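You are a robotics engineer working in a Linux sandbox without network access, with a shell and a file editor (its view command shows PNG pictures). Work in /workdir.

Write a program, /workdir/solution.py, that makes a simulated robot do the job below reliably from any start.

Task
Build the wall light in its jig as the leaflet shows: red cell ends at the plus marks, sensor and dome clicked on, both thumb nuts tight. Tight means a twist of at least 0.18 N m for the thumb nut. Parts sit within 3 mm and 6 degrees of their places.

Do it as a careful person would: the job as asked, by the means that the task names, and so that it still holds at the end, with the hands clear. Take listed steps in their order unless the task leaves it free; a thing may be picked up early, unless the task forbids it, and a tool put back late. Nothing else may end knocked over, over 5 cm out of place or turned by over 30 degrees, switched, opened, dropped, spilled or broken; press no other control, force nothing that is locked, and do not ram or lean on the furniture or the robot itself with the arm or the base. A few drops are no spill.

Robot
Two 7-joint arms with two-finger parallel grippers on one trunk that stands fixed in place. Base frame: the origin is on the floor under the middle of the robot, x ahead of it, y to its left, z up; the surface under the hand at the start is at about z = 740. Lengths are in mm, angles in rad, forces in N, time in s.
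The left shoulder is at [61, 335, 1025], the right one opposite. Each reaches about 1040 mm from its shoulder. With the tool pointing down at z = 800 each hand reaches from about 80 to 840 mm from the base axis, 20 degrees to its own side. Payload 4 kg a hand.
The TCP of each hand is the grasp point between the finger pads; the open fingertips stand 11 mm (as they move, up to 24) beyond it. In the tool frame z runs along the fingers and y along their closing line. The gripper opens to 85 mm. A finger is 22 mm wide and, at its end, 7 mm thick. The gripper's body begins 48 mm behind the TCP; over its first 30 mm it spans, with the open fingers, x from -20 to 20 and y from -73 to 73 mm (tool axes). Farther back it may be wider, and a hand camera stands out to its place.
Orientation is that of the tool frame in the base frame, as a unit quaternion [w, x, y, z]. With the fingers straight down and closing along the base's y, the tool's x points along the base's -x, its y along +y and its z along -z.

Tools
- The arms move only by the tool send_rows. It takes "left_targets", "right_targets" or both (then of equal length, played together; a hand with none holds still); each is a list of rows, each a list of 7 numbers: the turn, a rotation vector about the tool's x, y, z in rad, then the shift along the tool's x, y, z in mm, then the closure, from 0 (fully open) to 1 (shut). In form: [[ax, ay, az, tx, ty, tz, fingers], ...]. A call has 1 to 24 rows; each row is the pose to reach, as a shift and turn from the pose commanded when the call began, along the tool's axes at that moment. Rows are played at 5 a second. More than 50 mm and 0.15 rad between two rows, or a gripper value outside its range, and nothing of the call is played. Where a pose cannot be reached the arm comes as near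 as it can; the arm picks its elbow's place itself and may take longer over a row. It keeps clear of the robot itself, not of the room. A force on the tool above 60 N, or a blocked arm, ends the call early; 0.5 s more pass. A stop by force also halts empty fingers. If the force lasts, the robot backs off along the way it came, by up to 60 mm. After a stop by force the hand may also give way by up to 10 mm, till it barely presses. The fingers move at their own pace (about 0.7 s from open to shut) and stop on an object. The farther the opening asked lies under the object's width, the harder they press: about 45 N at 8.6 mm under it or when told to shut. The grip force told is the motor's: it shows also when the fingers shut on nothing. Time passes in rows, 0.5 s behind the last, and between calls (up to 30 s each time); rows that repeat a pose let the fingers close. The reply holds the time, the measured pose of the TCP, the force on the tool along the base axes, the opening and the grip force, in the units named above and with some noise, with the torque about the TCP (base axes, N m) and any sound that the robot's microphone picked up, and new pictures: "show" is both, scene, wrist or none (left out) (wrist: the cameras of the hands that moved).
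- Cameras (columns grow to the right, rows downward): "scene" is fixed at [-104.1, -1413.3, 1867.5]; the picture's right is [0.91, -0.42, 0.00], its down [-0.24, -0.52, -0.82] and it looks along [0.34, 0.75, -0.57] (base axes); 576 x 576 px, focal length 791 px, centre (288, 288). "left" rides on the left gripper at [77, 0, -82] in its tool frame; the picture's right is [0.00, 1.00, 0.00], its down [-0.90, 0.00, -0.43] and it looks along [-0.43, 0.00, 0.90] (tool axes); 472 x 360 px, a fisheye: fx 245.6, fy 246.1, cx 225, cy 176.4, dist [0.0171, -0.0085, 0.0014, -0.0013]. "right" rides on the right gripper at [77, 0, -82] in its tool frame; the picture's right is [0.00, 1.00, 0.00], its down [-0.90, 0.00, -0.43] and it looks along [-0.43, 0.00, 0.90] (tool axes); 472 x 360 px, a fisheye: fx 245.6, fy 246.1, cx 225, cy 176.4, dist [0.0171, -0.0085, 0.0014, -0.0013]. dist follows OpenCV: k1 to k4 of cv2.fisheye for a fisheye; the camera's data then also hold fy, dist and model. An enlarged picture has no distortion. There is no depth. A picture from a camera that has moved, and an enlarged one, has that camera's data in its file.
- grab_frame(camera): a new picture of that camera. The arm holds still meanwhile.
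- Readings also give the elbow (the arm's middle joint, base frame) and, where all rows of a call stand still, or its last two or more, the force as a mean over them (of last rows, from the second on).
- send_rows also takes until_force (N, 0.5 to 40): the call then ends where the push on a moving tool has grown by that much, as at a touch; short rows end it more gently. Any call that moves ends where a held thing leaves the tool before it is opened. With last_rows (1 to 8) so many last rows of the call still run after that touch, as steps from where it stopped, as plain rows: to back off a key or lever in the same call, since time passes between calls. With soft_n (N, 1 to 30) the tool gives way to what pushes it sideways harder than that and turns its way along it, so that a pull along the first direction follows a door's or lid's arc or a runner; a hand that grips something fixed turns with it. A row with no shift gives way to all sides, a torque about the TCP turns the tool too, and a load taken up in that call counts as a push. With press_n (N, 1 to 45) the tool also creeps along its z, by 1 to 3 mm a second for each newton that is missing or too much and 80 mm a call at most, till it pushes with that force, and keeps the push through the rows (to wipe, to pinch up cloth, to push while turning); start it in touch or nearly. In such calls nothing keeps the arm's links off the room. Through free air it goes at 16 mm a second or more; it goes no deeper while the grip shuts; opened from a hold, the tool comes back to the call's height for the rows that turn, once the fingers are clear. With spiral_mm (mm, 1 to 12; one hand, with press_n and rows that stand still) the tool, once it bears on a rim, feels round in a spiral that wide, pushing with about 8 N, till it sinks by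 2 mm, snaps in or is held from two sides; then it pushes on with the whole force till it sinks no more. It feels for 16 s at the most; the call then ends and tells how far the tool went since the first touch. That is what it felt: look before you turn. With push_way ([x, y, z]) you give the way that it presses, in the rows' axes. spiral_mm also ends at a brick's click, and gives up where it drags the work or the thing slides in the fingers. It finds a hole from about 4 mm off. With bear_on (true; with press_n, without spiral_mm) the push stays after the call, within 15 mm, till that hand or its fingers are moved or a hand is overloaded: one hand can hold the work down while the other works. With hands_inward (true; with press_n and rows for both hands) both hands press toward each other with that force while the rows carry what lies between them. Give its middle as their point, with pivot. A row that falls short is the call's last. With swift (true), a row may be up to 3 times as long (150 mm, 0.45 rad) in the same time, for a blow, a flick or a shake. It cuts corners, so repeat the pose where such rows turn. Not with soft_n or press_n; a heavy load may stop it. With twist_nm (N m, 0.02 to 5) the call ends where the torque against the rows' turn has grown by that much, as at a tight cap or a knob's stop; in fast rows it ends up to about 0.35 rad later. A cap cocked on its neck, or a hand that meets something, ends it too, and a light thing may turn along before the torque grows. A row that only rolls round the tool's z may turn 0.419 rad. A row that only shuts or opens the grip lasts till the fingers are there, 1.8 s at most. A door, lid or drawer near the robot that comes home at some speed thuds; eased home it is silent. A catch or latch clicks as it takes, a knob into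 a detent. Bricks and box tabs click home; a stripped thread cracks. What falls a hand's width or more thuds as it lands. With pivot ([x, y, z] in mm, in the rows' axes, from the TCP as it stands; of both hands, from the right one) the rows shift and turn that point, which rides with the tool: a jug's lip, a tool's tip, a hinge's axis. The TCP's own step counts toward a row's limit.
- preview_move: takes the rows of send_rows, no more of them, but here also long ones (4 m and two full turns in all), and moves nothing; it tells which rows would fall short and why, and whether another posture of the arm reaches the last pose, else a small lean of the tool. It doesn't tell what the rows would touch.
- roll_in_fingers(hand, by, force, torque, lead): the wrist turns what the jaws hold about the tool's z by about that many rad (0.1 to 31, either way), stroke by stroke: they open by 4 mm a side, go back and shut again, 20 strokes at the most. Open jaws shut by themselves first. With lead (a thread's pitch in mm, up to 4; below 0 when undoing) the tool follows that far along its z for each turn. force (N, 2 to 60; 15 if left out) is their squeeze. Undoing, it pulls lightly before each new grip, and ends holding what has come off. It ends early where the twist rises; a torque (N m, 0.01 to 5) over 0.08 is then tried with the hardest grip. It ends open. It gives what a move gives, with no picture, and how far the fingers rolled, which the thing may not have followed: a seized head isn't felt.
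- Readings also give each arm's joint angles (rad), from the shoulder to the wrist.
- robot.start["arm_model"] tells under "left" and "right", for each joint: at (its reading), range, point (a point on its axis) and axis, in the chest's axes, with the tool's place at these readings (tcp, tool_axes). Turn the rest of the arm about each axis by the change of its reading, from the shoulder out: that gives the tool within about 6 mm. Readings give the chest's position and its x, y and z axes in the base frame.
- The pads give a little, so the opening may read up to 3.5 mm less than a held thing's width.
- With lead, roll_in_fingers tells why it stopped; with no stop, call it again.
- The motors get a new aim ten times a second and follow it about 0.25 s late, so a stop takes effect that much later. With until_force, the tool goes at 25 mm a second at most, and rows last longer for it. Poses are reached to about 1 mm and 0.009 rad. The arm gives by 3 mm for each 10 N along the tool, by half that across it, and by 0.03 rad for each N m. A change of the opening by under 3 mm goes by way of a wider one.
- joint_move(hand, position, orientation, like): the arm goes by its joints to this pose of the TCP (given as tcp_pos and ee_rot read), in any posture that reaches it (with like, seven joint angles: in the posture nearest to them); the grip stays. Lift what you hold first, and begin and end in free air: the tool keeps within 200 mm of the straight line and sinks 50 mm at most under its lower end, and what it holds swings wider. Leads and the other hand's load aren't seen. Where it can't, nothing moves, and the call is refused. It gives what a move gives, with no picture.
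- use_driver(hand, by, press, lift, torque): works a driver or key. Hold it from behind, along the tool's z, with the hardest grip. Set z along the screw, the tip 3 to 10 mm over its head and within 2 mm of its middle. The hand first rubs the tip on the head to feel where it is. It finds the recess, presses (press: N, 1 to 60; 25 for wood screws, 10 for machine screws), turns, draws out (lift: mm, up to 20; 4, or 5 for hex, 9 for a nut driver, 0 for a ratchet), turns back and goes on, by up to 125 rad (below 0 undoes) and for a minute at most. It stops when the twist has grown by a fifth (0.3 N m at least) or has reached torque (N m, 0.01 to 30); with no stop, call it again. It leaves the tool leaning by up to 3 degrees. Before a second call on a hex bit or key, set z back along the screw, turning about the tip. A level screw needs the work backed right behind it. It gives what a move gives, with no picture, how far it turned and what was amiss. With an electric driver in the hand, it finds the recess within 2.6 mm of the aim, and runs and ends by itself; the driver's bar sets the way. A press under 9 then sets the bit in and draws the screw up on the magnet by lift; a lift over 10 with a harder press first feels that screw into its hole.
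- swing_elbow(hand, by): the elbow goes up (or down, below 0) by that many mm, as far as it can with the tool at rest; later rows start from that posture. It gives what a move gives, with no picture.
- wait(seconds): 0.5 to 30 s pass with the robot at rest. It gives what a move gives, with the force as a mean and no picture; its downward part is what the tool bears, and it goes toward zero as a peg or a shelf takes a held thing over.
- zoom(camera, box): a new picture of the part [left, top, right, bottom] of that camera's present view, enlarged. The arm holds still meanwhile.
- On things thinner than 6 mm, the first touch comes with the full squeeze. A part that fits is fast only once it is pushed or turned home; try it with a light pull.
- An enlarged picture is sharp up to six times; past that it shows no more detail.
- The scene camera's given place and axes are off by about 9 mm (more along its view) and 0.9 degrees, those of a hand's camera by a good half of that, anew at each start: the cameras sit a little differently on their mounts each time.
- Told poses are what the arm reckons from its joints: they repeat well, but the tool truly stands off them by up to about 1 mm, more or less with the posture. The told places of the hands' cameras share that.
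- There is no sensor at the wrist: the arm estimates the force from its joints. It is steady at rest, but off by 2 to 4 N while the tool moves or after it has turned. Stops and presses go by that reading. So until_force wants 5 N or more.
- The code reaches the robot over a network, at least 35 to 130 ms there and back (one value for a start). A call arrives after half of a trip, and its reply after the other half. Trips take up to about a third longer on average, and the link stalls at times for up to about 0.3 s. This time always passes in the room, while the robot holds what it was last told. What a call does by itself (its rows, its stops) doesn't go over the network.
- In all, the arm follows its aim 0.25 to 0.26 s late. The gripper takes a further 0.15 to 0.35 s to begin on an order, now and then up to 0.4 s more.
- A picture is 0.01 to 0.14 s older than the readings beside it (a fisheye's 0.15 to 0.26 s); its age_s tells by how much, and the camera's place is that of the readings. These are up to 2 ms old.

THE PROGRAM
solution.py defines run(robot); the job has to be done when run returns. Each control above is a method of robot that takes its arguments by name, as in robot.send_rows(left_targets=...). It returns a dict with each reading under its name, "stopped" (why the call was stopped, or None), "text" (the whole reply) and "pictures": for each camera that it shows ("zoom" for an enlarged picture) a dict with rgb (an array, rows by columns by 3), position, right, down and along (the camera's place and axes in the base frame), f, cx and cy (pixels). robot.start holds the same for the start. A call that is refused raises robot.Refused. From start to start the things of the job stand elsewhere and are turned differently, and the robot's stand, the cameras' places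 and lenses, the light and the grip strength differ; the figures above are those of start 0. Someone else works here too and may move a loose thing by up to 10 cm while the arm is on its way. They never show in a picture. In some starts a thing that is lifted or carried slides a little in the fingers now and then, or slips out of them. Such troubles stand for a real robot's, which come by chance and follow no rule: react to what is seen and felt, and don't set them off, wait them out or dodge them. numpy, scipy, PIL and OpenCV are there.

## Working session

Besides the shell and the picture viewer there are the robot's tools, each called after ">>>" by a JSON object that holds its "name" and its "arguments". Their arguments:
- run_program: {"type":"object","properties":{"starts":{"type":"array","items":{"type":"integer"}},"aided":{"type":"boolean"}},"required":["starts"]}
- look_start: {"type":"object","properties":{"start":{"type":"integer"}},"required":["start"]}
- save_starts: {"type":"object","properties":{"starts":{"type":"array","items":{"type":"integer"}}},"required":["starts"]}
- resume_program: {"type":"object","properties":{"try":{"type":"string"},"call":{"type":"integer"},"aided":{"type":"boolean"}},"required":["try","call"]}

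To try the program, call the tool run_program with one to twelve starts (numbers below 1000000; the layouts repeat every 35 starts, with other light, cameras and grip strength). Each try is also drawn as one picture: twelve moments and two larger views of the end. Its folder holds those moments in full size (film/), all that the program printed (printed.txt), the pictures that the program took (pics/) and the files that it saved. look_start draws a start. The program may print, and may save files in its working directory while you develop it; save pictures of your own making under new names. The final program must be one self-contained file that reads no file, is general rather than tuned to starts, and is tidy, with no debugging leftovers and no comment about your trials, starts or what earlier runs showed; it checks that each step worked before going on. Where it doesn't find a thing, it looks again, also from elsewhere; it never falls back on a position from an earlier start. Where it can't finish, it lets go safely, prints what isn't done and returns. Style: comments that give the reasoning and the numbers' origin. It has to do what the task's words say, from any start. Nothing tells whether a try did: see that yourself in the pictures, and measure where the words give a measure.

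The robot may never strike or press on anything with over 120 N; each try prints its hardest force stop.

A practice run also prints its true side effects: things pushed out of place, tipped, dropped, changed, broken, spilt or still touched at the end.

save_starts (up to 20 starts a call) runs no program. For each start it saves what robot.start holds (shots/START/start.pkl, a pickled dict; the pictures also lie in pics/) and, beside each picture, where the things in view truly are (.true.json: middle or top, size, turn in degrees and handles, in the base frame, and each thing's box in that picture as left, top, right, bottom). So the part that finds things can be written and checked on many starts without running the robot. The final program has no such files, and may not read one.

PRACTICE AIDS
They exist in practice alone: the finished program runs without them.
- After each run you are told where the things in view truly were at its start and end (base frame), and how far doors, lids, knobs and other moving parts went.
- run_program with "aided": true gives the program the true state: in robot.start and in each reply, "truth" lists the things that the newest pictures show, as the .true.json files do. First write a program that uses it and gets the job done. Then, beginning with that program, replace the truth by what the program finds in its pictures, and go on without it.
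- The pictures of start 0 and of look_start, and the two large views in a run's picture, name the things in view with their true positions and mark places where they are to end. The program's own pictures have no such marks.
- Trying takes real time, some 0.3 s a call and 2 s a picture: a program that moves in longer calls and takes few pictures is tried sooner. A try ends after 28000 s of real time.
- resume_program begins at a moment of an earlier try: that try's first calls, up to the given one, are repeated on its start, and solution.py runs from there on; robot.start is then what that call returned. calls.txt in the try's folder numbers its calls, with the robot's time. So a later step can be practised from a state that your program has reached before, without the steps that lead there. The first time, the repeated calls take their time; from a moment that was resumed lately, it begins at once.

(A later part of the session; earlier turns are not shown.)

```bash
cd /workdir/src; cat 03_*.py 04_*.py
```

```text
# ------------------------------------------------------------------------------------------ vision

def doubled(way):
    """Directions as vectors of twice their angle, since an edge runs both ways."""
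    return np.stack([way[..., 0] ** 2 - way[..., 1] ** 2, 2 * way.prod(-1)], -1)


class View:
    """A picture from a hand camera, with the tool's pose and opening and the camera's pose on the tool."""

    def __init__(self, picture, hand, width, mount):
        self.hand, self.width, self.pose = hand, width, hand @ mount
        self.rgb = np.asarray(picture['rgb'], np.float32)
        self.focal = np.array([picture['f'], picture.get('fy', picture['f'])])
        self.centre = np.array([picture['cx'], picture['cy']])
        self.fisheye = picture['dist'] if picture.get('model') == 'fisheye' else None
        # The square root evens out the grain, so that edges between dark faces count too.
        self.tones = cv2.GaussianBlur(np.sqrt(self.rgb + 8) * 16, (0, 0), 0.8)

    def pixels(self, q):
        """Where points given in the camera's frame show."""
        if self.fisheye is None:
            return q[..., :2] / np.maximum(q[..., 2:], 1e-3) * self.focal + self.centre
        r = norm(q[..., :2], axis=-1, keepdims=True) + 1e-9
        t = np.minimum(np.arctan2(r, q[..., 2:]), 1.5)
        return q[..., :2] / r * t * np.polyval([*self.fisheye[::-1], 1], t * t) * self.focal + self.centre

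    def project(self, points):
        return self.pixels(apply(inv(self.pose), points))

    def scale(self, points):
        """Pixels to a mm at these points."""
        return self.focal[0] / np.median(norm(points - self.pose[:3, 3], axis=-1))

    def at_height(self, at, z):
        """A measured pose moved to its known height along the line from the camera to the pads,
        since along that line both the camera's place and a thing's distance are least sure."""
        line = (self.hand @ PAD_SIDE - self.pose)[:3, 3]
        return pose(line * (z - at[2, 3]) / line[2]) @ at

    def shows(self, points, covers=()):
        """Which points are in the picture and not behind the hand or one of the covers (shape, pose)."""
        uv = self.project(points)
        clear = (uv > 3).all(1) & (uv < np.array(self.rgb.shape[1::-1]) - 4).all(1)
        if self.fisheye is not None:
            clear &= norm((uv - self.centre) / self.focal, axis=1) < 1.05  # the lens ends here
        for shape, at in [(hand_shape(round(self.width)), self.hand), *covers]:
            back = inv(at)
            clear[clear] = ~shape.hides(apply(back, points[clear]), apply(back, self.pose[:3, 3]))
        return clear

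    def outline(self, shape, at, covers=()):
        edges = shape.outline(apply(inv(at), self.pose[:3, 3]))
        return edges[self.shows(apply(at, edges[:, 0]), covers)]

    @staticmethod
    def read(image, uv, how=cv2.INTER_LINEAR):
        uv = uv.astype(np.float32)
        return cv2.remap(image, uv[..., 0], uv[..., 1], how, borderMode=cv2.BORDER_REPLICATE)

    def levelled(self, spot, half, cell):
        """This view as a camera in the same place would have it looking straight down, cut to a square round
        a spot. In it a thing keeps its looks as it moves sideways."""
        chart, eye = Chart(spot - half, spot + half, cell), self.pose[:3, 3]
        row, column = (eye[:2] - chart.low) / cell
        smooth = cv2.GaussianBlur(self.rgb, (0, 0), 0.4 * cell * self.scale(spot))
        picture = dict(rgb=self.read(smooth, self.project(chart.points(spot[2]))),
                       f=(eye[2] - spot[2]) / cell, cx=column, cy=row)
        return View(picture, self.hand, self.width, inv(self.hand) @ pose(eye, [[0, 1, 0], [1, 0, 0], [0, 0, -1]]))

    def trace(self, edges, seen_at):
        """Pixels and directions of the edges of a shape whose pose in the camera's frame is seen_at."""
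        uv = self.pixels(apply(seen_at, edges[:, 0]))
        return uv, unit(self.pixels(apply(seen_at, edges[:, 0] + 0.1 * edges[:, 1])) - uv)

    def grain(self):
        """The way the edges run at each pixel, doubled; near 1 long at a clear edge."""
        gx, gy = (cv2.Sobel(self.tones, -1, a, 1 - a, scale=1 / 8) for a in (1, 0))
        xx, yy, xy = (gx * gx).sum(2), (gy * gy).sum(2), (gx * gy).sum(2)
        field = np.dstack([yy - xx, -2 * xy]) / (cv2.dilate(xx + yy, None) + 9)[..., None]
        field[[0, -1]] = field[:, [0, -1]] = 0
        return field

    def discount(self, known):
        """Take out of the grain what known things (shape, pose) account for, lest it support something else."""
        field = np.zeros_like(self.grain)
        for k, (shape, at) in enumerate(known):
            radius = int(1.2 * self.scale(at[:3, 3]) + 1)
            for uv, way in zip(*self.trace(self.outline(shape, at, known[:k] + known[k + 1:]), inv(self.pose) @ at)):
                cv2.circle(field, uv.round().astype(int).tolist(), radius, doubled(way).tolist(), -1)
        self.grain -= field * (field * self.grain).sum(2, keepdims=True).clip(0)

    def support(self, edges, poses, blur=0.0):
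        """For each pose, how well edges in the picture run along these edges: 0 by chance, 1 at best."""
        field = cv2.GaussianBlur(self.grain, (0, 0), blur) if blur else self.grain
        uv, way = self.trace(edges, inv(self.pose) @ poses)
        return (self.read(field, uv) * doubled(way)).sum(-1).mean(-1)

    def match(self, edges, seen_at, reach):
        """Search across each edge for the picture's edge: its pixels, the normals, and weights."""
        uv, way = self.trace(edges, seen_at)
        across = way[:, ::-1] * [1, -1]
        steps = np.arange(-np.ceil(reach) - 1.5, np.ceil(reach) + 1.6, 0.5)
        line = uv[:, None] + steps[:, None] * across[:, None]
        profile = sum(self.read(self.tones, line + a * way[:, None], cv2.INTER_CUBIC) for a in (-1.5, 0, 1.5)) / 3
        slope = norm(profile[:, 2:] - profile[:, :-2], axis=2)
        before, here, after, steps = slope[:, :-2], slope[:, 1:-1], slope[:, 2:], steps[2:-2]
        peaks = np.where((here >= before) & (here > after), here, 0)
        best = np.argmax(peaks / (peaks + 8) * np.exp(-1.1 * (steps / reach) ** 2), 1)
        before, here, after = (a[np.arange(len(best)), best] for a in (before, peaks, after))
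        offset = steps[best] + np.clip(0.25 * (after - before) / np.maximum(2 * here - before - after, 1e-6), -1, 1)
        return uv + offset[:, None] * across, across, here ** 2 / (here ** 2 + 25)


def adjust(sights, spread, reaches, start=None):
    """Robust least squares on edges. A sight is (view, edges, function from the unknowns to the shape's
    pose in the camera's frame); `spread` is how far each unknown is expected to be off zero."""
    spread = np.array(spread, float)
    x = np.zeros(len(spread)) if start is None else np.array(start, float)
    free = np.flatnonzero(spread)
    for reach in reaches:
        matches = [view.match(edges, seen_at(x), reach) for view, edges, seen_at in sights]

        def misses(y):
            return np.concatenate([((view.pixels(apply(seen_at(y), edges[:, 0])) - uv) * across).sum(1)
                                   for (view, edges, seen_at), (uv, across, _) in zip(sights, matches)])
        miss, trust = misses(x), np.concatenate([m[2] for m in matches])
        slopes = np.array([(misses(x + 1e-3 * np.diag(spread)[k]) - miss) / 1e-3 for k in free]).T
        step = np.zeros(len(free))
        for _ in range(6):
            # Neighbouring points err alike, so ten of them count as one.
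            weight = 0.1 * trust / (1 + ((miss + slopes @ step) / (reach / 3.5)) ** 2)
            step = -np.linalg.solve(slopes.T @ (slopes * weight[:, None]) + np.eye(len(free)),
                                    slopes.T @ (weight * miss) + x[free] / spread[free])
        x[free] += step * spread[free]
    return x


def nudges(six):
    poses = np.tile(np.eye(4), (len(six), 1, 1))
    poses[:, :3, 3], poses[:, :3, :3] = six[:, :3], Rotation.from_rotvec(six[:, 3:]).as_matrix()
    return poses


def search(seen, guess, spans):
    """The nudge within +-spans (shifts, then turns) with most support, from a coarse grid to ever finer ones.
    The grid lies along the principal directions of motion in the picture, so its steps are alike in pixels."""
    seen = [(view, edges[::len(edges) // 150 + 1], len(edges)) for view, edges in seen]
    probes = guess @ nudges(np.r_[np.zeros((1, 6)), 0.01 * np.diag(spans)])
    uv = np.concatenate([view.project(apply(probes, edges[:, 0])) for view, edges, _ in seen], 1)
    axes, extents, _ = np.linalg.svd((uv[1:] - uv[0]).reshape(6, -1) / 0.01 / np.sqrt(uv.shape[1]), full_matrices=False)
    limits = abs(axes).sum(0) * extents
    step = 1.5
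    while np.prod(2 * np.round(limits / step) + 1) > 3000:
        step *= 1.15
    best, counts = np.zeros((1, 6)), np.round(limits / step)
    while step > 0.9:
        moves = np.stack(np.meshgrid(*[np.arange(-n, n + 1) for n in counts]), -1).reshape(-1, 6)
        shares = np.unique((best[:, None] + moves * step / (extents + 1e-9) @ axes.T).reshape(-1, 6).round(6), axis=0)
        shares = shares[abs(shares).max(1) < 1.25]
        poses = guess @ nudges(shares * spans)
        score = sum(weight * view.support(edges, poses, 0.35 * step) for view, edges, weight in seen)
        best = shares[np.argsort(-score)[:30]]
        step /= 2
        counts = np.minimum(np.round(limits / step), 1)
    return best[0] * spans


def fit(views, shape, guess, spread, spans=None, covers=()):
    """The pose near `guess` at which the shape best fits the views, and the support that it has there.
    With `spans` a search comes first, since the edges alone pull only from a few pixels off."""
    def outlines(at):
        found = [(view, view.outline(shape, at, covers)) for view in views]
        return [(view, edges) for view, edges in found if len(edges) >= 12]
    seen, x = outlines(guess), np.zeros(6)
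    if seen and spans is not None:
        x = search(seen, guess, np.array(spans, float))
        seen = outlines(guess @ nudge(x))
    if not seen:
        return guess, 0.0
    sights = [(view, edges, lambda y, T=inv(view.pose) @ guess: T @ nudge(y)) for view, edges in seen]
    at = guess @ nudge(adjust(sights, spread, (5, 4, 3, 2, 2), x))
    return at, np.average([view.support(edges, at[None])[0] for view, edges in seen],
                          weights=[len(edges) for _, edges in seen])


def fit_lengthwise(views, shape, guess, covers):
    """A long part's sides fit anywhere along it, and its holes or LEDs every 31 mm: find where most of it fits."""
    def evidence(result):
        return (result[1] - 0.3) * sum(len(view.outline(shape, result[0], covers)) for view in views)
    return max((fit(views, shape, guess @ flat(shift), (9, 1, 1, 0.01, 0.01, 0.01), (13, 1, 0, 0, 0, 0), covers)
                for shift in range(-93, 94, 31)), key=evidence)


# ---------------------------------------------------------------------------------- finding things

class Thing:
    """A thing on the bench, with a score for how surely it is what it seems."""

    def __init__(self, kind, at, score=2.5):
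        self.kind, self.pose, self.score = kind, at, score

    @property
    def middle(self):
        return apply(self.pose, (0, 0, self.kind.height / 2))

    @property
    def points(self):
        return apply(self.pose, self.kind.shape.edges[::3, 0])

    def covers(self, point, margin=0.0):
        hull = cv2.convexHull(apply(self.pose, self.kind.corners)[:, :2].astype(np.float32))
        return cv2.pointPolygonTest(hull, (float(point[0]), float(point[1])), True) > -margin


def top_view(views, chart, z):
    """The views as one picture of the plane at height z, each spot taken from those that see it nearest and
    steepest. The mat serves as a colour card, which undoes exposure and colour cast."""
    points = chart.points(z)
    total, weights = np.zeros(points.shape), np.full(chart.size, 1e-30)
    for view in views:
        seen = view.shows(points[::4, ::4].reshape(-1, 3)).reshape(chart.size[0] // 4, -1)
        seen = cv2.erode(seen.astype(np.uint8), None).repeat(4, 0).repeat(4, 1)
        r, g, b = view.rgb.transpose(2, 0, 1)
        mat = (g > 1.3 * r + 5) & (g > b)
        gain = np.array([58, 100, 86]) / np.median(view.rgb[mat], 0) if mat.mean() > 0.02 else 1.0
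        ray = points - view.pose[:3, 3]
        weight = seen * (300 * ray[..., 2] ** 2 / norm(ray, axis=2) ** 3) ** 10
        total += view.read(view.rgb, view.project(points)) * gain * weight[..., None]
        weights += weight
    return (total / weights[..., None]).astype(np.float32)


def colours(top):
    """How far each spot of a top view has each colour. The mat reads warm -0.25, cool -0.07, light 81."""
    r, g, b = top.transpose(2, 0, 1)
    warm, cool, light = (r - g) / (r + g + 10), (b - g) / (b + g + 10), top.mean(2)
    plain = ramp(warm, -0.14, -0.07) * ramp(warm, 0.13, 0.07) * ramp(abs(cool), 0.14, 0.08)
    contrast = cv2.morphologyEx(light, cv2.MORPH_GRADIENT, np.ones((3, 3)))
    mat = ramp(warm, -0.1, -0.16) * ramp(cool, 0.03, -0.01)
    mat_cool = cv2.blur(mat * cool, (31, 31)) / (cv2.blur(mat, (31, 31)) + 1e-3)
    return {
        'mat': mat,
        'plain': plain,
        'black': plain * ramp(light, 115, 90) * (light > 0),
        'grey': plain * ramp(light, 175, 145) * (light > 0),
        'haze': plain * ramp(light, 100, 115),
        'pale': plain * ramp(light, 110, 135),
        'white': plain * ramp(light, 140, 175),
        'glitter': plain * ramp(contrast / (light + 60), 0.12, 0.3),
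        'resin': ramp(warm, -0.05, -0.1) * ramp(cool - mat_cool, -0.005, -0.03),
        'yellow': ramp(cool, -0.2, -0.3) * ramp(warm, -0.05, 0) * ramp(warm, 0.2, 0.14),
        'orange': ramp(warm, 0.1, 0.16) * ramp(cool, -0.05, -0.1),
        'red': ramp(warm, 0.12, 0.22) * ramp(cool, -0.14, -0.08),
        'blue': ramp(cool, 0.06, 0.13)}


def outlines_like(kind, maps, chart, count):
    """Up to `count` (score, x, y, yaw) where the kind's colours fill its outline and end there."""
    shrink = 2 if kind.radius > 60 else 1
    cell = chart.cell * shrink
    half = 2 * cell * np.ceil((kind.radius + 14) / cell / 2)
    stamp = Chart((-half, -half), (half, half), cell)
    names = {name for name, _ in kind.paint if name}
    rim = kind.paint[0][0] if kind.paint[0][0] in ('yellow', 'orange', 'blue') else 'plain'
    maps = {name: cv2.blur(maps[name], (shrink, shrink))[::shrink, ::shrink] for name in names | {rim}}
    turns = int(np.clip(kind.radius, 24, 90) / kind.ways) if kind.ways else 1
    yaws, scores = np.arange(turns) * 2 * np.pi / max(kind.ways, 1) / turns, []
    for yaw in yaws:
        patches = np.zeros(stamp.size, np.uint8)
        for k, (_, outline) in enumerate(kind.paint, 1):
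            stamp.fill(patches, apply(flat(yaw=yaw), outline), k)
        away = cv2.distanceTransform((patches == 0).astype(np.uint8), cv2.DIST_L2, 3) * cell
        areas = [(rim, (away > 3) & (away < 11))] + [(name, patches == k) for k, (name, _) in enumerate(kind.paint, 1) if name]
        spill, *filled = [cv2.filter2D(maps[name], -1, area / area.sum()).clip(0) for name, area in areas]
        scores.append(np.prod(filled, 0) ** (1 / len(filled)) * (1 - spill))
    best, found = np.max(scores, 0), []
    while len(found) < count and best.max() > 0.2:
        i, j = np.unravel_index(best.argmax(), best.shape)
        found.append((best[i, j], *(chart.low + cell * np.array([i, j])), yaws[np.argmax([s[i, j] for s in scores])]))
        cv2.circle(best, (int(j), int(i)), int(max(18, kind.radius / 2) / cell), 0, -1)
    return found


def best_views(views, kind, at, count):
    """The views that show most of a thing, and largest."""
    points = apply(at, kind.shape.edges[::7, 0])
    worth = np.array([view.shows(points).mean() ** 3 * view.scale(points) for view in views])
    return [views[k] for k in np.argsort(-worth)[:count] if worth[k] > 0.5 * worth.max()]


def find_things(views, wanted, chart, table):
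    """Things lying on the bench as they usually do, the likeliest first; `wanted` counts them by kind."""
    maps = functools.cache(lambda z: colours(top_view(views, chart, table + z)))
    found = []
    for kind, count in wanted.items():
        for score, x, y, yaw in outlines_like(kind, maps(37 if kind is HOOD else 10), chart, count + 3):
            guess = flat(x, y, table + RESTS_AT.get(kind, 0), yaw)
            seen = best_views(views, kind, guess, 2)
            turn = 11 / kind.radius * bool(kind.ways)
            # The case's outline doesn't tell which end has the board's bay; its inside does.
            at, support = max((fit(seen, kind.shape, guess @ flat(yaw=flip), (9, 9, 1, 0, 0, turn), (9, 9, 0, 0, 0, turn))
                               for flip in ((0, np.pi) if kind is CASE else (0,))), key=lambda result: result[1])
            if score + support / kind.crisp > 1:
                found.append(Thing(kind, raised(at, guess[2, 3] - at[2, 3]), score + support / kind.crisp))
    kept = []
    for thing in sorted(found, key=lambda thing: -thing.score):
        rivals = [other for other in kept if {other.kind, thing.kind} != {RACK, CELL}]
        if not any(other.covers(thing.middle) or thing.covers(other.middle) for other in rivals):
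            kept.append(thing)
    return kept


def strange_spots(view, kind, things, chart, table):
    """Where something of about this kind's size lies on the mat that is none of the known things."""
    points = chart.points(table + 8)
    top = top_view([view], chart, table + 8)
    known = np.zeros(view.rgb.shape[:2], np.uint8)
    for thing in things:
        cv2.fillConvexPoly(known, cv2.convexHull(view.project(thing.points).astype(np.int32)), 1)
    strange = (colours(top)['mat'] < 0.5) & (top[..., 1] > 0) & (view.read(cv2.dilate(known, None), view.project(points)) == 0)
    patches, count = ndimage.label(ndimage.binary_opening(strange, np.ones((3, 3))))
    usual = cv2.contourArea(cv2.convexHull(kind.corners[:, :2].astype(np.float32))) / chart.cell ** 2
    return [points[patches == k].mean(0) for k in range(1, count + 1) if 0.2 < (patches == k).sum() / usual < 3]


def postures(kind):
    """The turns in which a fallen part is looked for. A small one may lie any way up, a long one lies about level."""
    def turns(count, ways=1):
        return np.arange(count // ways) * 2 * np.pi / count
    if kind.radius < 30:
        angles = [(yaw, tip, spin) for tip in np.linspace(0, np.pi, 13) for yaw in turns(int(23 * np.sin(tip)) + 1)
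                  for spin in turns(24, kind.ways or 24)]
    else:
        angles = [(yaw, 0, 0) for yaw in turns(2 * int(kind.radius), kind.ways)]
        angles += [(0, tip * np.pi / 2, 0) for tip in BOTH if kind is CELL]
    return Rotation.from_euler('ZYZ', angles).as_matrix()


def locate(views, kind, spot, heights, known, possible):
    """A thing of this kind in any posture near a spot, with its middle at one of the heights, or None. The
    outline of each posture is slid over each view; the best matches of all views together are then fitted."""
    cell, reach = max(1.0, kind.radius / 60), 30 + kind.radius / 4
    across = np.arange(-reach, reach, 1.5 * cell)
    middles = np.stack(np.meshgrid(spot[0] + across, spot[1] + across, heights), -1).reshape(len(across), -1, 3)
    levelled = [view.levelled(spot, kind.radius + reach + 15, cell) for view in views]
    for view in views + levelled:
        view.discount(known)
    fields = [(view, cv2.GaussianBlur(view.grain, (0, 0), 1.0), view.project(middles)) for view in levelled]
    guesses = []
    for turn in postures(kind):
        at, score = pose(spot, turn) @ flat(z=-kind.height / 2), 0
        for view, field, where in fields:
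            uv, way = view.trace(kind.shape.outline(apply(inv(at), view.pose[:3, 3])), inv(view.pose) @ at)
            uv = (uv - view.project(spot)).round().astype(int)
            stamp = np.zeros((2 * abs(uv).max() + 1,) * 2 + (2,), np.float32)
            stamp[tuple(uv.T[::-1] + len(stamp) // 2)] = doubled(way)
            score += view.read(sum(cv2.filter2D(field[..., k], -1, stamp[..., k]) for k in (0, 1)) / norm(stamp), where)
        guesses.append((score.max(), pose(middles.reshape(-1, 3)[score.argmax()] - spot) @ at))
    guesses = guesses[:1] + sorted(guesses, key=lambda guess: -guess[0])[:20 if kind.radius < 30 else 6]
    spans = None if kind.radius < 30 else (6, 6, 10, 0.5 * (kind is not CELL), 0.3, 0.03)
    best, most = None, 0
    for _, guess in guesses:
        at = fit(views, kind.shape, guess, (5, 5, 5, 0.2, 0.2, 0.2), spans)[0] if spans else guess
        for seen in (levelled, views):
            at, support = fit(seen, kind.shape, at, (5, 5, 5, 0.2, 0.2, 0.2), covers=known)
        if kind.radius > 100 and support > 0.5 * kind.crisp:
            at, support = fit_lengthwise(views, kind.shape, at, known)
        thing = Thing(kind, at, 1 + support / kind.crisp)
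        shown, whole = (sum(len(view.outline(kind.shape, at, covers)) for view in views) for covers in (known, ()))
        evidence = (support - 0.15) * shown
        if support > 0.7 * kind.crisp and shown > 0.4 * whole and evidence > most and possible(thing):
            best, most = thing, evidence
    return best


def mount_from_pads(view):
    """The camera's pose on the tool as far as a close-up of the shut pads tells it: all but its tilt."""
    pads = view.hand @ PAD_SIDE
    pads = pads @ nudge(search([(view, np.r_[PADS.edges, FINGERS.edges][:, :2])], pads, np.array([16, 10, 14, 0, 0, 0])))
    sight = view, PADS.edges[:, :2], lambda x: inv(view.pose) @ pads @ nudge(x)
    return PAD_SIDE @ inv(pads @ nudge(adjust([sight], (9, 9, 9, 0.015, 0.015, 0.015), (9, 7, 5, 4, 3, 2)))) @ view.pose


def calibrate(mounts, close_ups, rounds, jig):
    """Both cameras' poses on their tools: the pads fix a camera to its hand, and its tilt
    follows from the jig, which is level and in the same place in every view."""
    def sight(k, view, edges, at):
        return view, edges, lambda x: inv(view.hand @ mounts[k] @ nudge(x[6 * k:])) @ at(x)
    sights = []
    for k, close_up in enumerate(close_ups):
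        sights += [sight(k, close_up, PADS.edges[:, :2], lambda x, pads=close_up.hand @ PAD_SIDE: pads)] * 3
        for pair in rounds:
            edges = pair[k].outline(JIG.shape, jig)
            if len(edges) > 150:
                sights.append(sight(k, pair[k], edges, lambda x: jig @ nudge(x[12:])))
    x = adjust(sights, [4, 4, 4, 0.015, 0.015, 0.015] * 2 + [5, 5, 0.5, 0, 0, 0.02], (8, 6, 5, 4, 3, 3, 2, 2))
    return [mount @ nudge(x[6 * k:]) for k, mount in enumerate(mounts)]
```

```bash
cd /workdir/src; cat 05_*.py 06_*.py
```

```text
# -------------------------------------------------------------------------------------------- arms

class Failed(Exception):
    """A move didn't work out, and is worth another try; the message says what was seen or felt."""


class Stuck(Exception):
    """The job can't go on."""


DOWN = pose(turn=(np.pi, 0, 0))  # fingers down, the camera toward +x
UPPER_ARM, FOREARM, HAND = 420.8, 314.4, 309.5  # between the joints of robot.start["arm_model"]
ELBOW_ROOM = 470  # to either side; the bench's side wall may be as near as 570
HUNTING = np.diag([0.5, 0.5, 0.6, 0.002, 0.002, 0.004]) ** 2  # how the tool strays about its aim


def hand_pose(position, yaw, lean=(0, 0, 0)):
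    return pose(position, lean) @ flat(yaw=yaw) @ DOWN


def lean_and_yaw(hand):
    lean = swing(-UP, hand[:3, 2])
    return lean, yaw_of(pose(turn=-lean) @ hand)


def plumb(start, z, step=28):
    """Poses straight up or down to a height."""
    rise = z - start[2, 3]
    return [raised(start, height) for height in np.linspace(0, rise, int(np.ceil(abs(rise) / step)) + 1)[1:]]


class Link:
    """Calls the robot and listens to every reply: a part snaps as it clicks on, and pops as it comes off."""

    def __init__(self, robot):
        self.robot, self.clicks = robot, 0

    def __call__(self, control, **arguments):
        try:
            reply = getattr(self.robot, control)(**arguments)
        except self.robot.Refused as refusal:
            raise Failed(f'{control} was refused: {refusal}') from refusal
        for sound in re.findall('snap|pop', str(reply.get('heard'))):
            self.clicks = max(self.clicks + (1 if sound == 'snap' else -1), 0)
        return reply


class Arm:
    """One arm with its gripper and camera. `pose` is the measured pose and `aim` the commanded one;
    `load` is the thing in its fingers and `held` that thing's pose in the tool frame."""

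    def __init__(self, call, start, side):
        self.call, self.side = call, side
        self.sign = 1 if side == 'left' else -1
        self.shoulder = np.add(start['chest position'], start['arm_model'][side]['point'][1])
        self.note(start)
        self.aim, self.doubt, self.asked = self.pose, HUNTING.copy(), min(self.width, 85)
        self.load, self.held, self.shunned = None, None, []
        picture = start['pictures'].get(side) or call('grab_frame', camera=side)['pictures'][side]
        axes = Rotation.from_matrix(np.array([picture['right'], picture['down'], picture['along']]).T)
        self.mount = inv(self.pose) @ pose(picture['position'], axes.as_matrix())
        self.first_view = self.view(picture)

    def note(self, reply):
        def read(name):
            return np.array(reply[f'{self.side}_{name}'], float)
        self.pose = pose(read('tcp_pos'), Rotation.from_quat(np.roll(read('ee_rot'), -1)).as_matrix())
        self.width, self.squeeze, self.force = float(read('width')), float(read('grip_force')), read('contact_force')
        self.joints, self.elbow = read('joint angles'), read('elbow')
        return reply

    def view(self, picture):
        return View(picture, self.pose, self.width, self.mount)

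    def frame(self):
        return self.view(self.call('grab_frame', camera=self.side)['pictures'][self.side])

    def zoom(self, points, margin):
        """A close-up that holds the points with so many mm round them, as far as the camera sees them."""
        seen = apply(inv(self.pose @ self.mount), points)
        seen = seen[norm(seen, axis=1) < norm(seen, axis=1).min() + 45]  # of a long part, the near end will do
        size = np.array(self.first_view.rgb.shape[1::-1])
        uv = np.clip(self.first_view.pixels(seen), 0, size)
        half = np.ptp(uv, axis=0).max() / 2 + margin * self.first_view.focal[0] / norm(seen.mean(0))
        half = int(np.clip(half, size[0] / 12, 140))  # past six times it shows no more
        middle = np.clip((uv.min(0) + uv.max(0)) / 2, half, size - half).astype(int)
        box = [*(middle - half).tolist(), *(middle + half).tolist()]
        return self.view(self.call('zoom', camera=self.side, box=box)['pictures']['zoom'])

    def bearing(self, hand):
        """The direction from the shoulder to the wrist. The last joint is at zero when the yaw equals it."""
        wrist = apply(hand, (0, 0, -HAND)) - self.shoulder
        return np.arctan2(wrist[1], wrist[0])

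    def twist(self, hand):
        return wrap(lean_and_yaw(hand)[1] - self.bearing(hand))

    def strain(self, hand):
        """How awkward a pose is with the elbow up: 0 if easy, a few near the arm's limits, else infinite.
        Poses near one that has given trouble count as awkward too."""
        wrist = apply(hand, (0, 0, -HAND)) - self.shoulder
        span = norm(wrist)
        if not 260 < span < UPPER_ARM + FOREARM - 7 or hand[2, 2] > -0.7:
            return np.inf
        twist, elbow = abs(self.twist(hand)), self.highest_elbow(wrist)
        bend, forward = norm(swing(wrist - elbow, hand[:3, 2])), elbow[:2] @ unit(wrist[:2])
        if twist > 2.95 or not 0.25 < bend < 1.98 or forward < 50:  # a straight wrist or an upright upper arm is singular
            return np.inf
        across = -self.sign * hand[1, 3] - 0.5 * (hand[0, 3] - 350)  # toward the other arm at rest
        return (3 * ramp(span, 700, 728) + 2 * ramp(twist, 2.3, 2.95) + 2 * ramp(bend, 1.8, 1.98)
                + 2 * ramp(bend, 0.45, 0.25) + 4 * ramp(forward, 130, 50) + 2 * ramp(across, -100, 160)
                + 40 * ramp(across, 160, 220) + 5 * sum(close(hand, other, 50, 0.25) for other in self.shunned))

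    @staticmethod
    def highest_elbow(wrist):
        along = unit(wrist)
        out = (UPPER_ARM ** 2 - FOREARM ** 2 + wrist @ wrist) / (2 * norm(wrist))
        return out * along + np.sqrt(max(UPPER_ARM ** 2 - out ** 2, 0)) * unit(UP - along[2] * along)

    def rows(self, poses):
        steps = [inv(self.aim) @ at for at in poses]
        return [[*turn_of(step).tolist(), *step[:3, 3].tolist(), float(1 - self.asked / 85)] for step in steps]

    def follow(self, reply, goal, unsure=0.0):
        """Rows count from the commanded pose, which no reading tells. It is kept by dead reckoning and drawn
        toward the readings by a Kalman filter; `unsure` is how far, in mm, the call may have shifted it."""
        self.note(reply)
        back = inv(goal) @ self.aim
        carry = np.kron(np.eye(2), back[:3, :3])
        carry[:3, 3:] = np.cross(back[:3, 3], back[:3, :3], axis=0)
        off = inv(goal) @ self.pose
        off = np.r_[off[:3, 3], turn_of(off)]
        surprise = np.where(off ** 2 > 16 * np.diag(HUNTING), 4 * abs(off), 0)
        doubt = carry @ self.doubt @ carry.T + np.diag(surprise + np.repeat([0.05 + unsure, 0.0002], 3)) ** 2
        gain = doubt @ inv(doubt + HUNTING * (9 if unsure else 1))
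        self.aim, self.doubt = goal @ nudge(gain @ off), doubt - gain @ doubt
        return reply

    def play(self, poses, **how):
        for k in range(0, len(poses), 24):
            part = poses[k:k + 24]
            reply = self.note(self.call('send_rows', **{f'{self.side}_targets': self.rows(part)}, **how))
            if "row's line" in reply['text']:  # a touch leaves the commanded pose on the line, as far as the tool got
                self.follow(reply, raised(part[-1], self.pose[2, 3] - part[-1][2, 3]))
            elif reply['stopped']:
                self.follow(reply, self.pose, 3.0)
            else:
                self.follow(reply, part[-1], 3.0 * ('short by' in reply['text']))
            if reply['stopped'] or self.load and self.empty:
                break
        return reply

    @property
    def empty(self):
        return self.width < self.asked + 3 or self.squeeze < 3

    def turning_to(self, goal):
        """The angle from the aim to a goal, the way round that the last joint's range allows, and a function
        that gives the pose at a position with a share of that turn done."""
        (lean, yaw), (new_lean, new_yaw) = lean_and_yaw(self.aim), lean_and_yaw(goal)
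        change = wrap(new_yaw - yaw)
        if not close(self.aim, goal, 100, 0.2):
            wound = self.bearing(self.aim) - self.sign * self.joints[6]
            change = self.bearing(goal) + self.twist(goal) - wound - wrap(yaw - wound)
        return (abs(change) + norm(new_lean - lean),
                lambda position, share: hand_pose(position, yaw + share * change, lean + share * (new_lean - lean)))

    def line(self, start, goal, step, turn):
        """Poses from a start, which is turned like the aim, to a goal, at most so far apart."""
        shift, (angle, turned) = goal[:3, 3] - start[:3, 3], self.turning_to(goal)
        count = int(max(norm(shift) / step, angle / turn)) + 1
        return [turned(start[:3, 3] + u * shift, u) for u in np.arange(1, count + 1) / count]

    def move(self, goal):
        self.play(self.line(self.aim, goal, 25, 0.1))

    def go(self, poses, **how):
        """Follow a long way through free air, and see that the hand arrives."""
        goal, poses, stopped = poses[-1], poses + poses[-1:], None
        while poses and not stopped:
            # The elbow follows half of the hand's way, and swings by up to 125 mm for each radian that the hand turns.
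            swung = 125 * self.sign * (self.twist(self.aim) - np.array([self.twist(at) for at in poses]))
            out = swung + self.sign * (self.elbow[1] + (np.array(poses)[:, 1, 3] - self.aim[1, 3]) / 2)
            count = 1 + np.argmax(np.r_[(swung > 60) & (out > ELBOW_ROOM), True])
            stopped, poses = self.play(poses[:count], **how)['stopped'], poses[count:]
            if self.load and self.empty:
                raise Failed(f'the {self.load.kind.name} left the fingers on the way')
            if not stopped:
                self.lift_elbow()
        if not stopped and not close(self.pose, goal, 6, 0.05) and close(self.pose, goal, 60, 1):
            self.move(goal)
        if not close(self.pose, goal, 12, 0.1):
            self.shunned.append(goal)
            raise Failed(f"the {self.side} arm did not arrive: {stopped or 'it fell short'}")

    def travel(self, goal, height):
        """Up to a height of the TCP, across, and down to the goal. Swift rows cut corners unless repeated."""
        first, last = (raised(at, max(height - at[2, 3], 0)) for at in (self.aim, goal))
        self.go(plumb(self.aim, first[2, 3]) + [first] + self.line(first, last, 60, 0.3) + [last]
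                + plumb(last, goal[2, 3]) + [goal], swift=True)

    def lift_elbow(self):
        """Turning the hand swings the elbow aside, toward the wall or the other arm: bring it back up."""
        top = self.shoulder + self.highest_elbow(apply(self.pose, (0, 0, -HAND)) - self.shoulder)
        if norm(top - self.elbow) > 160 or abs(self.elbow[1]) > max(abs(top[1]) + 50, ELBOW_ROOM - 50):
            with contextlib.suppress(Failed):
                self.note(self.call('swing_elbow', hand=self.side, by=float(top[2] - self.elbow[2] - 3)))

    def lower(self, goal, force, past=0.0):
        """Go down to a pose, and so far past it, slowly at the end, till something resists. Gives the gap left."""
        start = self.aim[2, 3] - goal[2, 3]
        heights = np.r_[np.arange(start - 2, 6, -4.8), np.arange(min(start, 5), -past, -2.5), -past, -past]
        if not self.play([raised(goal, height) for height in heights], until_force=force)['stopped']:
            self.aim[2, 3] = goal[2, 3] - past  # in touch the arm gives, so the reading says nothing of the aim
        return self.pose[2, 3] - goal[2, 3]

    def set_opening(self, width):
        self.asked = float(np.clip(width, 0, 85))
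        self.play([self.aim])

    def let_go(self):
        """Open just enough to clear the part, since its neighbours are near, and back off."""
        self.load = None
        self.set_opening(self.width + 5)
        rise = plumb(self.aim, self.pose[2, 3] + 45, 16)
        self.play(rise + rise[-1:])

    def roll(self, by, **how):
        """Turn the nut between the fingers; gives why it stopped, if it did."""
        reply = self.note(self.call('roll_in_fingers', hand=self.side, by=by, **how))
        self.aim, self.doubt, self.asked = self.pose, 9 * HUNTING, min(self.width, 85)
        return reply['stopped'] or ''


# ---------------------------------------------------------------------------------- choosing a grip

HOVER = 55  # a part is looked at from so far above the gripping pose
LEAN = 0.6  # with more lean than this the hand's camera would come down on the bench


@functools.cache
def hand_points(width):
    """Points on the fingers, and on the underside of the body, the camera and the box across from it."""
    inner, tip = width / 2, tip_reach(width)
    sections = [(0, 11, 7), (4, 11, 7), (8, 11, 13), (14, 11, 13), (22, 11, 13), (30, 11, 14), (37, 19.5, 22), (45, 19.5, 31)]
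    fingers = [(x, side * (inner + y), tip - back) for back, half, thick in sections for side in BOTH
               for x in np.linspace(-half, half, 7) for y in np.linspace(0, thick, 4)]
    body = [(x, y, -48) for x in np.linspace(-20, 20, 5) for y in np.linspace(-1, 1, 13) * max(62, inner + 31)]
    body += [(side * x, y, -64) for side in BOTH for x in range(35, 105, 11) for y in range(-24, 25, 12)]
    return np.array(fingers), np.array(body, float)


class Relief:
    """The heights of things round a spot, to tell how near a hand comes to them. `room` tells for points
    how far they are from the leaflet and the walls."""

    def __init__(self, things, spot, half, table, room):
        self.chart, self.table, self.room = Chart(spot[:2] - half, spot[:2] + half, 1), table, room
        self.heights = {0: np.full(self.chart.size, table, np.float32)}
        solids = [apply(thing.pose, solid[2]) for thing in things for solid in thing.kind.shape.solids]
        for corners in sorted(solids, key=lambda corners: corners[:, 2].max()):
            self.chart.fill(self.heights[0], corners, corners[:, 2].max())

    def clearance(self, points, margin):
        """How far each point is above all that lies within a margin of it."""
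        if margin not in self.heights:
            ring = cv2.getStructuringElement(cv2.MORPH_ELLIPSE, (2 * margin + 1,) * 2)
            self.heights[margin] = cv2.dilate(self.heights[0], ring)
        return points[..., 2] - self.chart.read(self.heights[margin], points)

    def crowding(self, hand, width):
        """0 with room to spare, a few when it gets tight, 30 or more where the hand would hit something."""
        fingers, body = (apply(hand, points) for points in hand_points(round(width)))
        return (sum(cost * ramp(self.clearance(fingers, margin).min(), 0, -1.5) for margin, cost in ((0, 30), (2, 3), (6, 1)))
                + 40 * (self.clearance(body, 6).min() < 5)
                + 40 * ramp(self.room(np.r_[fingers, body]).min(), 8, -25) ** 2)


def alike(kind, at):
    """The poses in which a thing looks the same."""
    count = kind.ways or 24
    return [at @ flat(yaw=2 * np.pi * k / count) for k in range(count)]


def nearest_alike(kind, at, other):
    yaw = yaw_of(inv(at) @ other)
    return at @ flat(yaw=yaw - wrap(yaw, 2 * np.pi / kind.ways) if kind.ways else yaw)


class Hold(typing.NamedTuple):
    """One way to hold a part."""
    cost: float
    grip: Grip
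    held: np.ndarray  # the part's pose in the tool frame
    proper: bool  # whether the part can be seated this way


@functools.cache
def holds(kind):
    """The ways to hold a part, the plainest first."""
    usual, found = GRIPS[kind], []

    def add(grip, cost, yaw, pitch, roll=0, spot=(0, 0), aside=0, beyond=None):
        at = flat(*spot, grip.middle, yaw) @ pose(turn=(0, pitch, 0)) @ pose(turn=(roll, 0, 0)) @ DOWN
        # Leaning lowers a corner of a fingertip, so the hand rises by as much.
        drop = 10 * abs(at[2, 0]) + (grip.width / 2 + 4) * abs(at[2, 1])
        beyond = (grip.middle - grip.tips - drop) / -at[2, 2] if beyond is None else beyond
        proper = grip in (usual, SOCKET) and abs(pitch) <= (0.01 if kind is NUT else LEAN)  # a nut turns about the tool's z
        found.append(Hold(cost, grip, inv(at @ flat(aside, 0, beyond - tip_reach(grip.width))), proper))
    for yaw in {CASE: (0, np.pi), CELL: (0, np.pi), BOARD: (0, np.pi / 2)}.get(kind, (0,)):
        for pitch in np.linspace(-LEAN, LEAN, 13):
            cost = 8 * abs(pitch) + 12 * pitch ** 2
            for slide, roll in itertools.product({0, usual.slide, -usual.slide}, set(np.linspace(-1, 1, 7) * usual.roll)):
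                add(usual, cost + 2 * bool(slide) + 40 * abs(roll), yaw, pitch, roll, (slide, 0))
            for side in BOTH:
                if kind is CASE:
                    add(STUD_BLOCK, cost + 10, yaw + np.pi / 2, pitch, spot=(side * STUDS[0], 0))
                if kind is STRIP:
                    add(SOCKET, cost + 8 + 2 * side, (1 + side) * np.pi / 4, pitch)
                if kind is LENS and side * pitch < -0.25:  # fingers that lean over the far edge keep it from tipping
                    add(RAKE, cost + 5, np.pi / 2, pitch, spot=(0, 33 * side))
        if kind.radius < 40:  # from the side or from below, for a part that has tipped over
            for pitch, side, aside, beyond in itertools.product(np.arange(0.65, 2.7, 0.1), BOTH, (0, 6, -6), (6, 3.5, 1)):
                add(usual, 9 + 10 * pitch + abs(aside) / 6 - beyond / 2, yaw, side * pitch, aside=aside, beyond=beyond)
    return sorted(found, key=lambda hold: hold.cost)


class Plan(typing.NamedTuple):
    cost: float
    arm: Arm
    hand: np.ndarray  # the tool's pose at the grip
    opening: float
    hold: Hold


def turning(arm, start, goal):
    """A small cost for turning the hand, which takes time."""
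    first, last = (arm.bearing(at) + arm.twist(at) for at in (start, goal))
    return 0.3 * abs(last - first)


def plan_setting(arm, kind, held, width, start, seats, relief):
    """(cost, the tool's pose) to set down a part held this way. Of a tipped part, as far upright as the lean allows."""
    options = []
    for at in seats:
        hand = at @ inv(held)
        lean, yaw = lean_and_yaw(hand)
        if norm(lean) > LEAN + 0.04 and kind.radius < 40:
            hand = hand_pose((0, 0, 0), yaw, LEAN * unit(lean))
            points = apply(hand, np.r_[apply(held, kind.corners), hand_points(round(width + 5))[0]])
            hand[:3, 3] = at[:3, 3] - (*(hand @ held)[:2, 3], points[:, 2].min())
        cost = arm.strain(raised(hand, GRIPS[kind].entry + 20))
        if cost < np.inf:
            cost += relief.crowding(hand, width + 5) + turning(arm, start, hand)
        options.append((cost, hand))
    return min(options, key=lambda option: option[0])


def plan_grip(arms, thing, around, seats, at_seat, stop_over):
    """The easiest way to take a thing such that the same hand can set it on a seat, or None.
    For a stop-over on the mat, any grip will do."""
    kind, best = thing.kind, None
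    for hold in holds(kind):
        if best and hold.cost > best.cost:
            break
        for arm in arms if hold.proper or stop_over else ():
            options, width = [], hold.grip.width
            for at in alike(kind, thing.pose):
                hand = at @ inv(hold.held)
                strain = max(arm.strain(hand), arm.strain(raised(hand, HOVER)))
                if strain < np.inf and apply(hand, hand_points(round(width))[0])[:, 2].min() > around.table - 1.5:
                    options += [(strain + turning(arm, arm.pose, hand) + around.crowding(hand, width + spare) + 8 / spare,
                                 hand, width + spare) for spare in (18, 10, 6)]
            if options:
                cost, hand, opening = min(options, key=lambda option: option[0])
                cost += hold.cost + plan_setting(arm, kind, hold.held, width, hand, seats, at_seat)[0]
                if cost < (best.cost if best else np.inf):
                    best = Plan(cost, arm, hand, opening, hold)
    return best


def cheapest_way(points, cost):
    """The way from the first of these points to the second, through neighbours, with the least summed cost."""
    a, b = cKDTree(points).query_pairs(28, output_type='ndarray').T
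    graph = sparse.coo_matrix(((norm(points[a] - points[b], axis=1) + 0.1) * (cost[a] + cost[b]), (a, b)), (len(points),) * 2)
    following, way = sparse.csgraph.dijkstra(graph, False, 1, True)[1], [0]
    while way[-1] > 1 or len(way) == 1:
        way.append(max(following[way[-1]], 1))
    return points[way]


def plan_carry(arm, goal, relief):
    """Poses that take the load to above the goal. It stays low and over the bare mat as long as it can, so that
    it comes to no harm and does none if it slips, and the hand turns where it is well away from the leaflet."""
    ends = np.array([arm.aim[:3, 3], goal[:3, 3]])
    points = np.r_[ends, Chart(ends.min(0) - 180, ends.max(0) + 180, 12).points(0).reshape(-1, 3)]
    points[:, 2] = relief.table
    out = norm((points - arm.shoulder)[:, :2], axis=1)
    way = cheapest_way(points, 1 + 5 * ramp(-relief.clearance(points, 25), 0, 40) * (arm.load.kind.radius < 100)
                       + 5 * ramp(relief.room(points), 130, 30) + 20 * (out > max(*out[:2], 640)) + 20 * (points[:, 0] < 330))
    steps = norm(np.diff(way, axis=0), axis=1) + 0.1
    shares = steps * (0.05 + ramp(relief.room(way[1:]), 60, 130))
    shares /= shares.sum()
    angle, turned = arm.turning_to(goal)
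    rows = np.r_[0, np.cumsum(np.maximum(steps / 26, angle * shares / 0.14))]
    samples = [np.interp(np.linspace(0, rows[-1], int(rows[-1]) + 2), rows, values)
               for values in (way[:, 0], way[:, 1], np.r_[0, np.cumsum(shares)])]
    hands = np.array([turned((x, y, 0), share) for x, y, share in zip(*samples)])
    kind = arm.load.kind
    swept = apply(hands, np.concatenate([apply(arm.held, np.r_[kind.corners, kind.shape.edges[::4, 0]]), *hand_points(round(arm.width))]))
    # 23 mm clears every small part, even one that has been moved since it was seen.
    heights = np.maximum(9 - relief.clearance(swept, 14), relief.table + 23 - swept[..., 2]).max(1)
    heights = ndimage.grey_dilation(heights, structure=[-90, -60, -30, 0, 0, 0, -30, -60, -90], mode='nearest')
    return plumb(arm.aim, heights[0]) + [raised(hand, height) for hand, height in zip(hands, heights)]
```

```bash
cd /workdir/src; cat 07_*.py
```

```text
# --------------------------------------------------------------------------------------- the bench

SHOWS = 0.3  # in a close-up a thing's edges get a support of 0.45 to 0.8 where it is, and up to 0.2 by chance


class Bench:
    """What lies where, and the looks that it takes to know."""

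    def __init__(self, robot):
        self.call = Link(robot)
        self.arms = [Arm(self.call, robot.start, side) for side in ('left', 'right')]
        self.table = 740.0
        self.chart = Chart((180, -660), (1060, 720), 2)  # all that the hands can reach
        self.room_map = np.full(self.chart.size, 1000.0)
        self.fixed, self.loose = [], []
        self.mistaken = []  # things that a close-up didn't bear out

    def carrier(self, kind):
        return next(thing for thing in self.fixed if thing.kind is kind)

    def relief(self, spot, but=None, half=200):
        things = [thing for thing in self.fixed + self.loose if thing is not but]
        return Relief(things, spot, half, self.table, self.room)

    def room(self, points):
        """How far points are from the walls and from the leaflet, which leans back by over 0.6 of its height."""
        return self.chart.read(self.room_map, points - np.clip(points[..., 2:] - self.table, 0, 100) * (0.6, 0, 0))

    def covers(self, thing):
        """What may hide a thing from a camera."""
        return [(other.kind.shape, other.pose) for other in self.fixed + self.loose if other is not thing
                and other.pose[2, 3] + other.kind.height > thing.pose[2, 3] + 2
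                and norm(other.middle - thing.middle) < other.kind.radius + thing.kind.radius + 30]

    def measure(self, view, thing, spread, spans):
        """A thing's pose in a close-up, and the support that it has there."""
        at, support = fit([view], thing.kind.shape, thing.pose, spread, spans, self.covers(thing))
        if thing.kind is CELL:
            (plus, minus), = view.read(view.rgb, view.project(apply(at, [(26, 0, 18), (-26, 0, 18)]))[None]) @ (1, -1, 0)
            at = at @ flat(yaw=np.pi * (minus > max(plus, 0) + 25))  # the edges hardly tell which end is red
        return at, support

    def register(self, view, spot, part):
        """Correct a view's pose so that the jig and all that is seated in it, behind a loose part, show where they are
        known to be. Together they can't be taken for each other. Gives the error of arm and camera at that spot."""
        lamp, known = Shape(), flat(*spot)
        for thing in self.fixed:
            lamp.include(thing.kind.shape, inv(known) @ thing.pose)
        seen, support = fit([view], lamp, known, (2, 2, 1, 0.002, 0.002, 0.008), (5, 5, 1.5, 0, 0, 0), [(part.kind.shape, part.pose)])
        if support < 0.6 * SHOWS:
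            raise Failed('the lamp does not show in its jig as it should')
        error = seen @ inv(known)
        view.pose, view.hand = inv(error) @ view.pose, inv(error) @ view.hand
        return error

    def park(self, arm):
        rest = hand_pose((400, 430 * arm.sign, self.table + 150), -0.3 * arm.sign)
        if not close(arm.pose, rest, 30, 1):
            arm.travel(rest, self.table + 120)

    def clear_of(self, arm):
        """Take the other arm out of this one's way."""
        self.park(self.arms[arm is self.arms[0]])

    def look_with_both(self, x, y, z, yaw, opening):
        routes = {}
        for arm in self.arms:
            arm.asked = opening
            routes[arm] = arm.line(arm.aim, hand_pose((x, arm.sign * y, z), -arm.sign * yaw), 60, 0.3)
        count = max(map(len, routes.values())) + 2
        reply = self.call('send_rows', swift=True, show='wrist', **{
            f'{arm.side}_targets': arm.rows(poses + poses[-1:] * (count - len(poses))) for arm, poses in routes.items()})
        for arm, poses in routes.items():
            arm.follow(reply, poses[-1])
        return [arm.view(reply['pictures'][arm.side]) for arm in self.arms]

    def survey(self):
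        """Look over the whole bench, find how the cameras truly sit on the hands, and list the things."""
        rounds = [[arm.first_view for arm in self.arms], self.look_with_both(400, 300, 990, 2.9, 0)]
        pads = [arm.zoom(apply(arm.pose @ PAD_SIDE, PADS.edges[:, 0]), 14) for arm in self.arms]
        for arm, close_up in zip(self.arms, pads):
            arm.mount = mount_from_pads(close_up)
        rounds.append(self.look_with_both(670, 410, 960, 1.7, 85))

        def find(wanted):
            for pair in rounds:
                for arm, view in zip(self.arms, pair):
                    view.pose = view.hand @ arm.mount
            return find_things(sum(rounds, []), wanted, self.chart, self.table)
        for x, y, yaw in ((670, 170, 1.9), (520, 200, 1.2), (400, 250, 0.5)):
            rounds.append(self.look_with_both(x, y, 960, yaw, 85))
            jigs = [jig for jig in find({JIG: 1}) if jig.score > 1.2]
            if jigs:
                break
        else:
            raise Stuck('the jig is nowhere to be seen')
        for arm, mount in zip(self.arms, calibrate([arm.mount for arm in self.arms], pads, rounds, jigs[0].pose)):
            arm.mount = mount
        found = find(KIT) + jigs
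        for kind, count in KIT.items():
            (self.loose if kind in GRIPS else self.fixed).extend([thing for thing in found if thing.kind is kind][:count])
        jig = self.carrier(JIG)
        jig.pose = min(alike(JIG, jig.pose), key=lambda at: at[1, 0])  # the leaflet has the board's bay on the right
        self.map_room(sum(rounds, []))

    def map_room(self, views):
        """What is neither mat nor a known thing, and runs off the chart, is the leaflet's stand or a wall."""
        other = (colours(top_view(views, self.chart, self.table))['mat'] < 0.5).astype(np.uint8)
        for thing in self.fixed + self.loose:
            self.chart.fill(other, apply(thing.pose, thing.kind.corners + 8 * np.sign(thing.kind.corners)), 0)
        _, patches = cv2.connectedComponents(cv2.morphologyEx(other, cv2.MORPH_OPEN, np.ones((25, 25))))
        tall = np.isin(patches, patches[-1]) & (patches > 0) & (self.chart.points(0)[..., 0] > 350)
        self.room_map = self.chart.cell * (ndimage.distance_transform_edt(~tall) - ndimage.distance_transform_edt(tall))

    def look_down(self, spot, earlier=()):
        """Bring a camera over a spot, well away from where the earlier views were taken. Gives its arm."""
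        def cost(option):
            arm, hand = option
            eye = (hand @ arm.mount)[:3, 3]
            return (arm.strain(hand) + turning(arm, arm.aim, hand) + norm(hand[:3, 3] - arm.aim[:3, 3]) / 300
                    + 6 * norm(hand[:2, 2]) + 20 * ramp(self.room(hand[:3, 3]), 130, 60)
                    + sum(15 * ramp(norm(eye - view.pose[:3, 3]), 130, 30) for view in earlier))
        arm, hand = min(((arm, hand_pose((*spot[:2], self.table), yaw, lean * np.cross(unit(spot - arm.shoulder), UP))
                          @ flat(25, 0, -200)) for arm in self.arms for yaw in np.arange(12) * np.pi / 6
                         for lean in (0, 0.25, 0.5)), key=cost)
        if cost((arm, hand)) > 40:
            raise Failed('no hand can look at that spot')
        self.clear_of(arm)
        arm.asked = 85
        arm.travel(hand, self.table + 120)
        return arm

    def examine(self, kind, spot):
        """Look at a spot from two sides for a thing of this kind that isn't known yet, however it lies."""
        relief = self.relief(spot)
        top = self.table - relief.clearance(np.r_[spot[:2], self.table], 25)
        heights = np.arange(self.table + 1, min(top, self.table + 58) + min(kind.radius, 35), 3)
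        spot, views = np.r_[spot[:2], heights.mean()], []
        for _ in range(2):
            arm = self.look_down(spot, views)
            views.append(arm.zoom(spot[None], kind.radius + 45) if kind.radius < 100 else arm.frame())
        doubt = 4 + kind.radius / 50

        def possible(thing):
            """It rests on something, and is neither a known thing nor one that was twice looked for there in vain."""
            points = np.r_[thing.points, apply(thing.pose, kind.corners)]
            known, mistaken = (sum(other.kind.radius < 2 * kind.radius and norm(other.middle - thing.middle) < 8 for other in others)
                               for others in (self.fixed + self.loose, self.mistaken))
            return (points[:, 2].min() > self.table - doubt and not known and mistaken < 2
                    and relief.clearance(points, 2).min() < doubt + RESTS_AT.get(kind, 0))
        thing = locate(views, kind, spot, heights, self.covers(Thing(kind, flat(*spot[:2], self.table))), possible)
        if thing and kind is CELL and abs(thing.pose[2, 0]) < 0.9:  # its roll about its own axis is no matter
            along = thing.pose[:3, 0]
            across = unit(np.cross(UP, along))
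            thing.pose = pose(thing.middle, np.c_[along, across, np.cross(along, across)]) @ flat(z=-9)
        if thing and tilt_of(thing.pose) < 0.02 + 2.5 / kind.radius and thing.pose[2, 3] < self.table + 2.5:
            thing.pose = flat(*thing.middle[:2], self.table, yaw_of(thing.pose))
        return thing

    def search_for(self, kind, trail):
        """Find a thing that has gone astray: along its trail, then all over the mat, then on the jig."""
        jig = self.carrier(JIG)
        trail = np.array(trail[::-1] or [jig.middle])

        def thinned(spots, distance):
            kept = []
            for spot in spots:
                if all(norm((spot - other)[:2]) > distance for other in kept):
                    kept.append(spot)
                    yield spot

        def nearest_first(spots):
            return sorted(spots, key=lambda spot: norm((trail - spot)[:, :2], axis=1).min())

        def on_the_mat(middle):
            try:
                view, chart = self.look_down(middle).frame(), Chart(middle - 230, middle + 230, 2)
            except Failed:
                return []
            things = self.fixed + self.loose
            upright = [new.middle for new in find_things([view], {kind: KIT[kind]}, chart, self.table) if new.score > 1.3
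                       and not any(old.kind is not RACK and old.covers(new.middle) for old in things)]
            return nearest_first(spot for spot in upright + strange_spots(view, kind, things, chart, self.table)
                                 if spot[0] > 230 and self.room(spot) > 0)

        def suspects():
            far = []
            for middle in thinned(trail, 170):
                for spot in on_the_mat(middle):
                    if norm((trail - spot)[:, :2], axis=1).min() < 115:
                        yield spot
                    else:
                        far.append(spot)
            yield from (spot for spot in trail if any(thing.covers(spot, 10) for thing in self.fixed + self.loose))
            yield from far
            yield from nearest_first(apply(jig.pose, [(x, 0, 0) for x in range(-125, 126, 50)]))
            for middle in nearest_first(np.array([(x, y, self.table) for x in (360, 680) for y in range(-450, 560, 250)])):
                yield from on_the_mat(middle)
        for spot in itertools.islice(thinned(suspects(), 22 + kind.radius / 4), 40):
            with contextlib.suppress(Failed):
                thing = self.examine(kind, spot)
                if thing:
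                    self.loose.append(thing)
                    return
        raise Stuck(f'a {kind.name} is nowhere to be seen')
```

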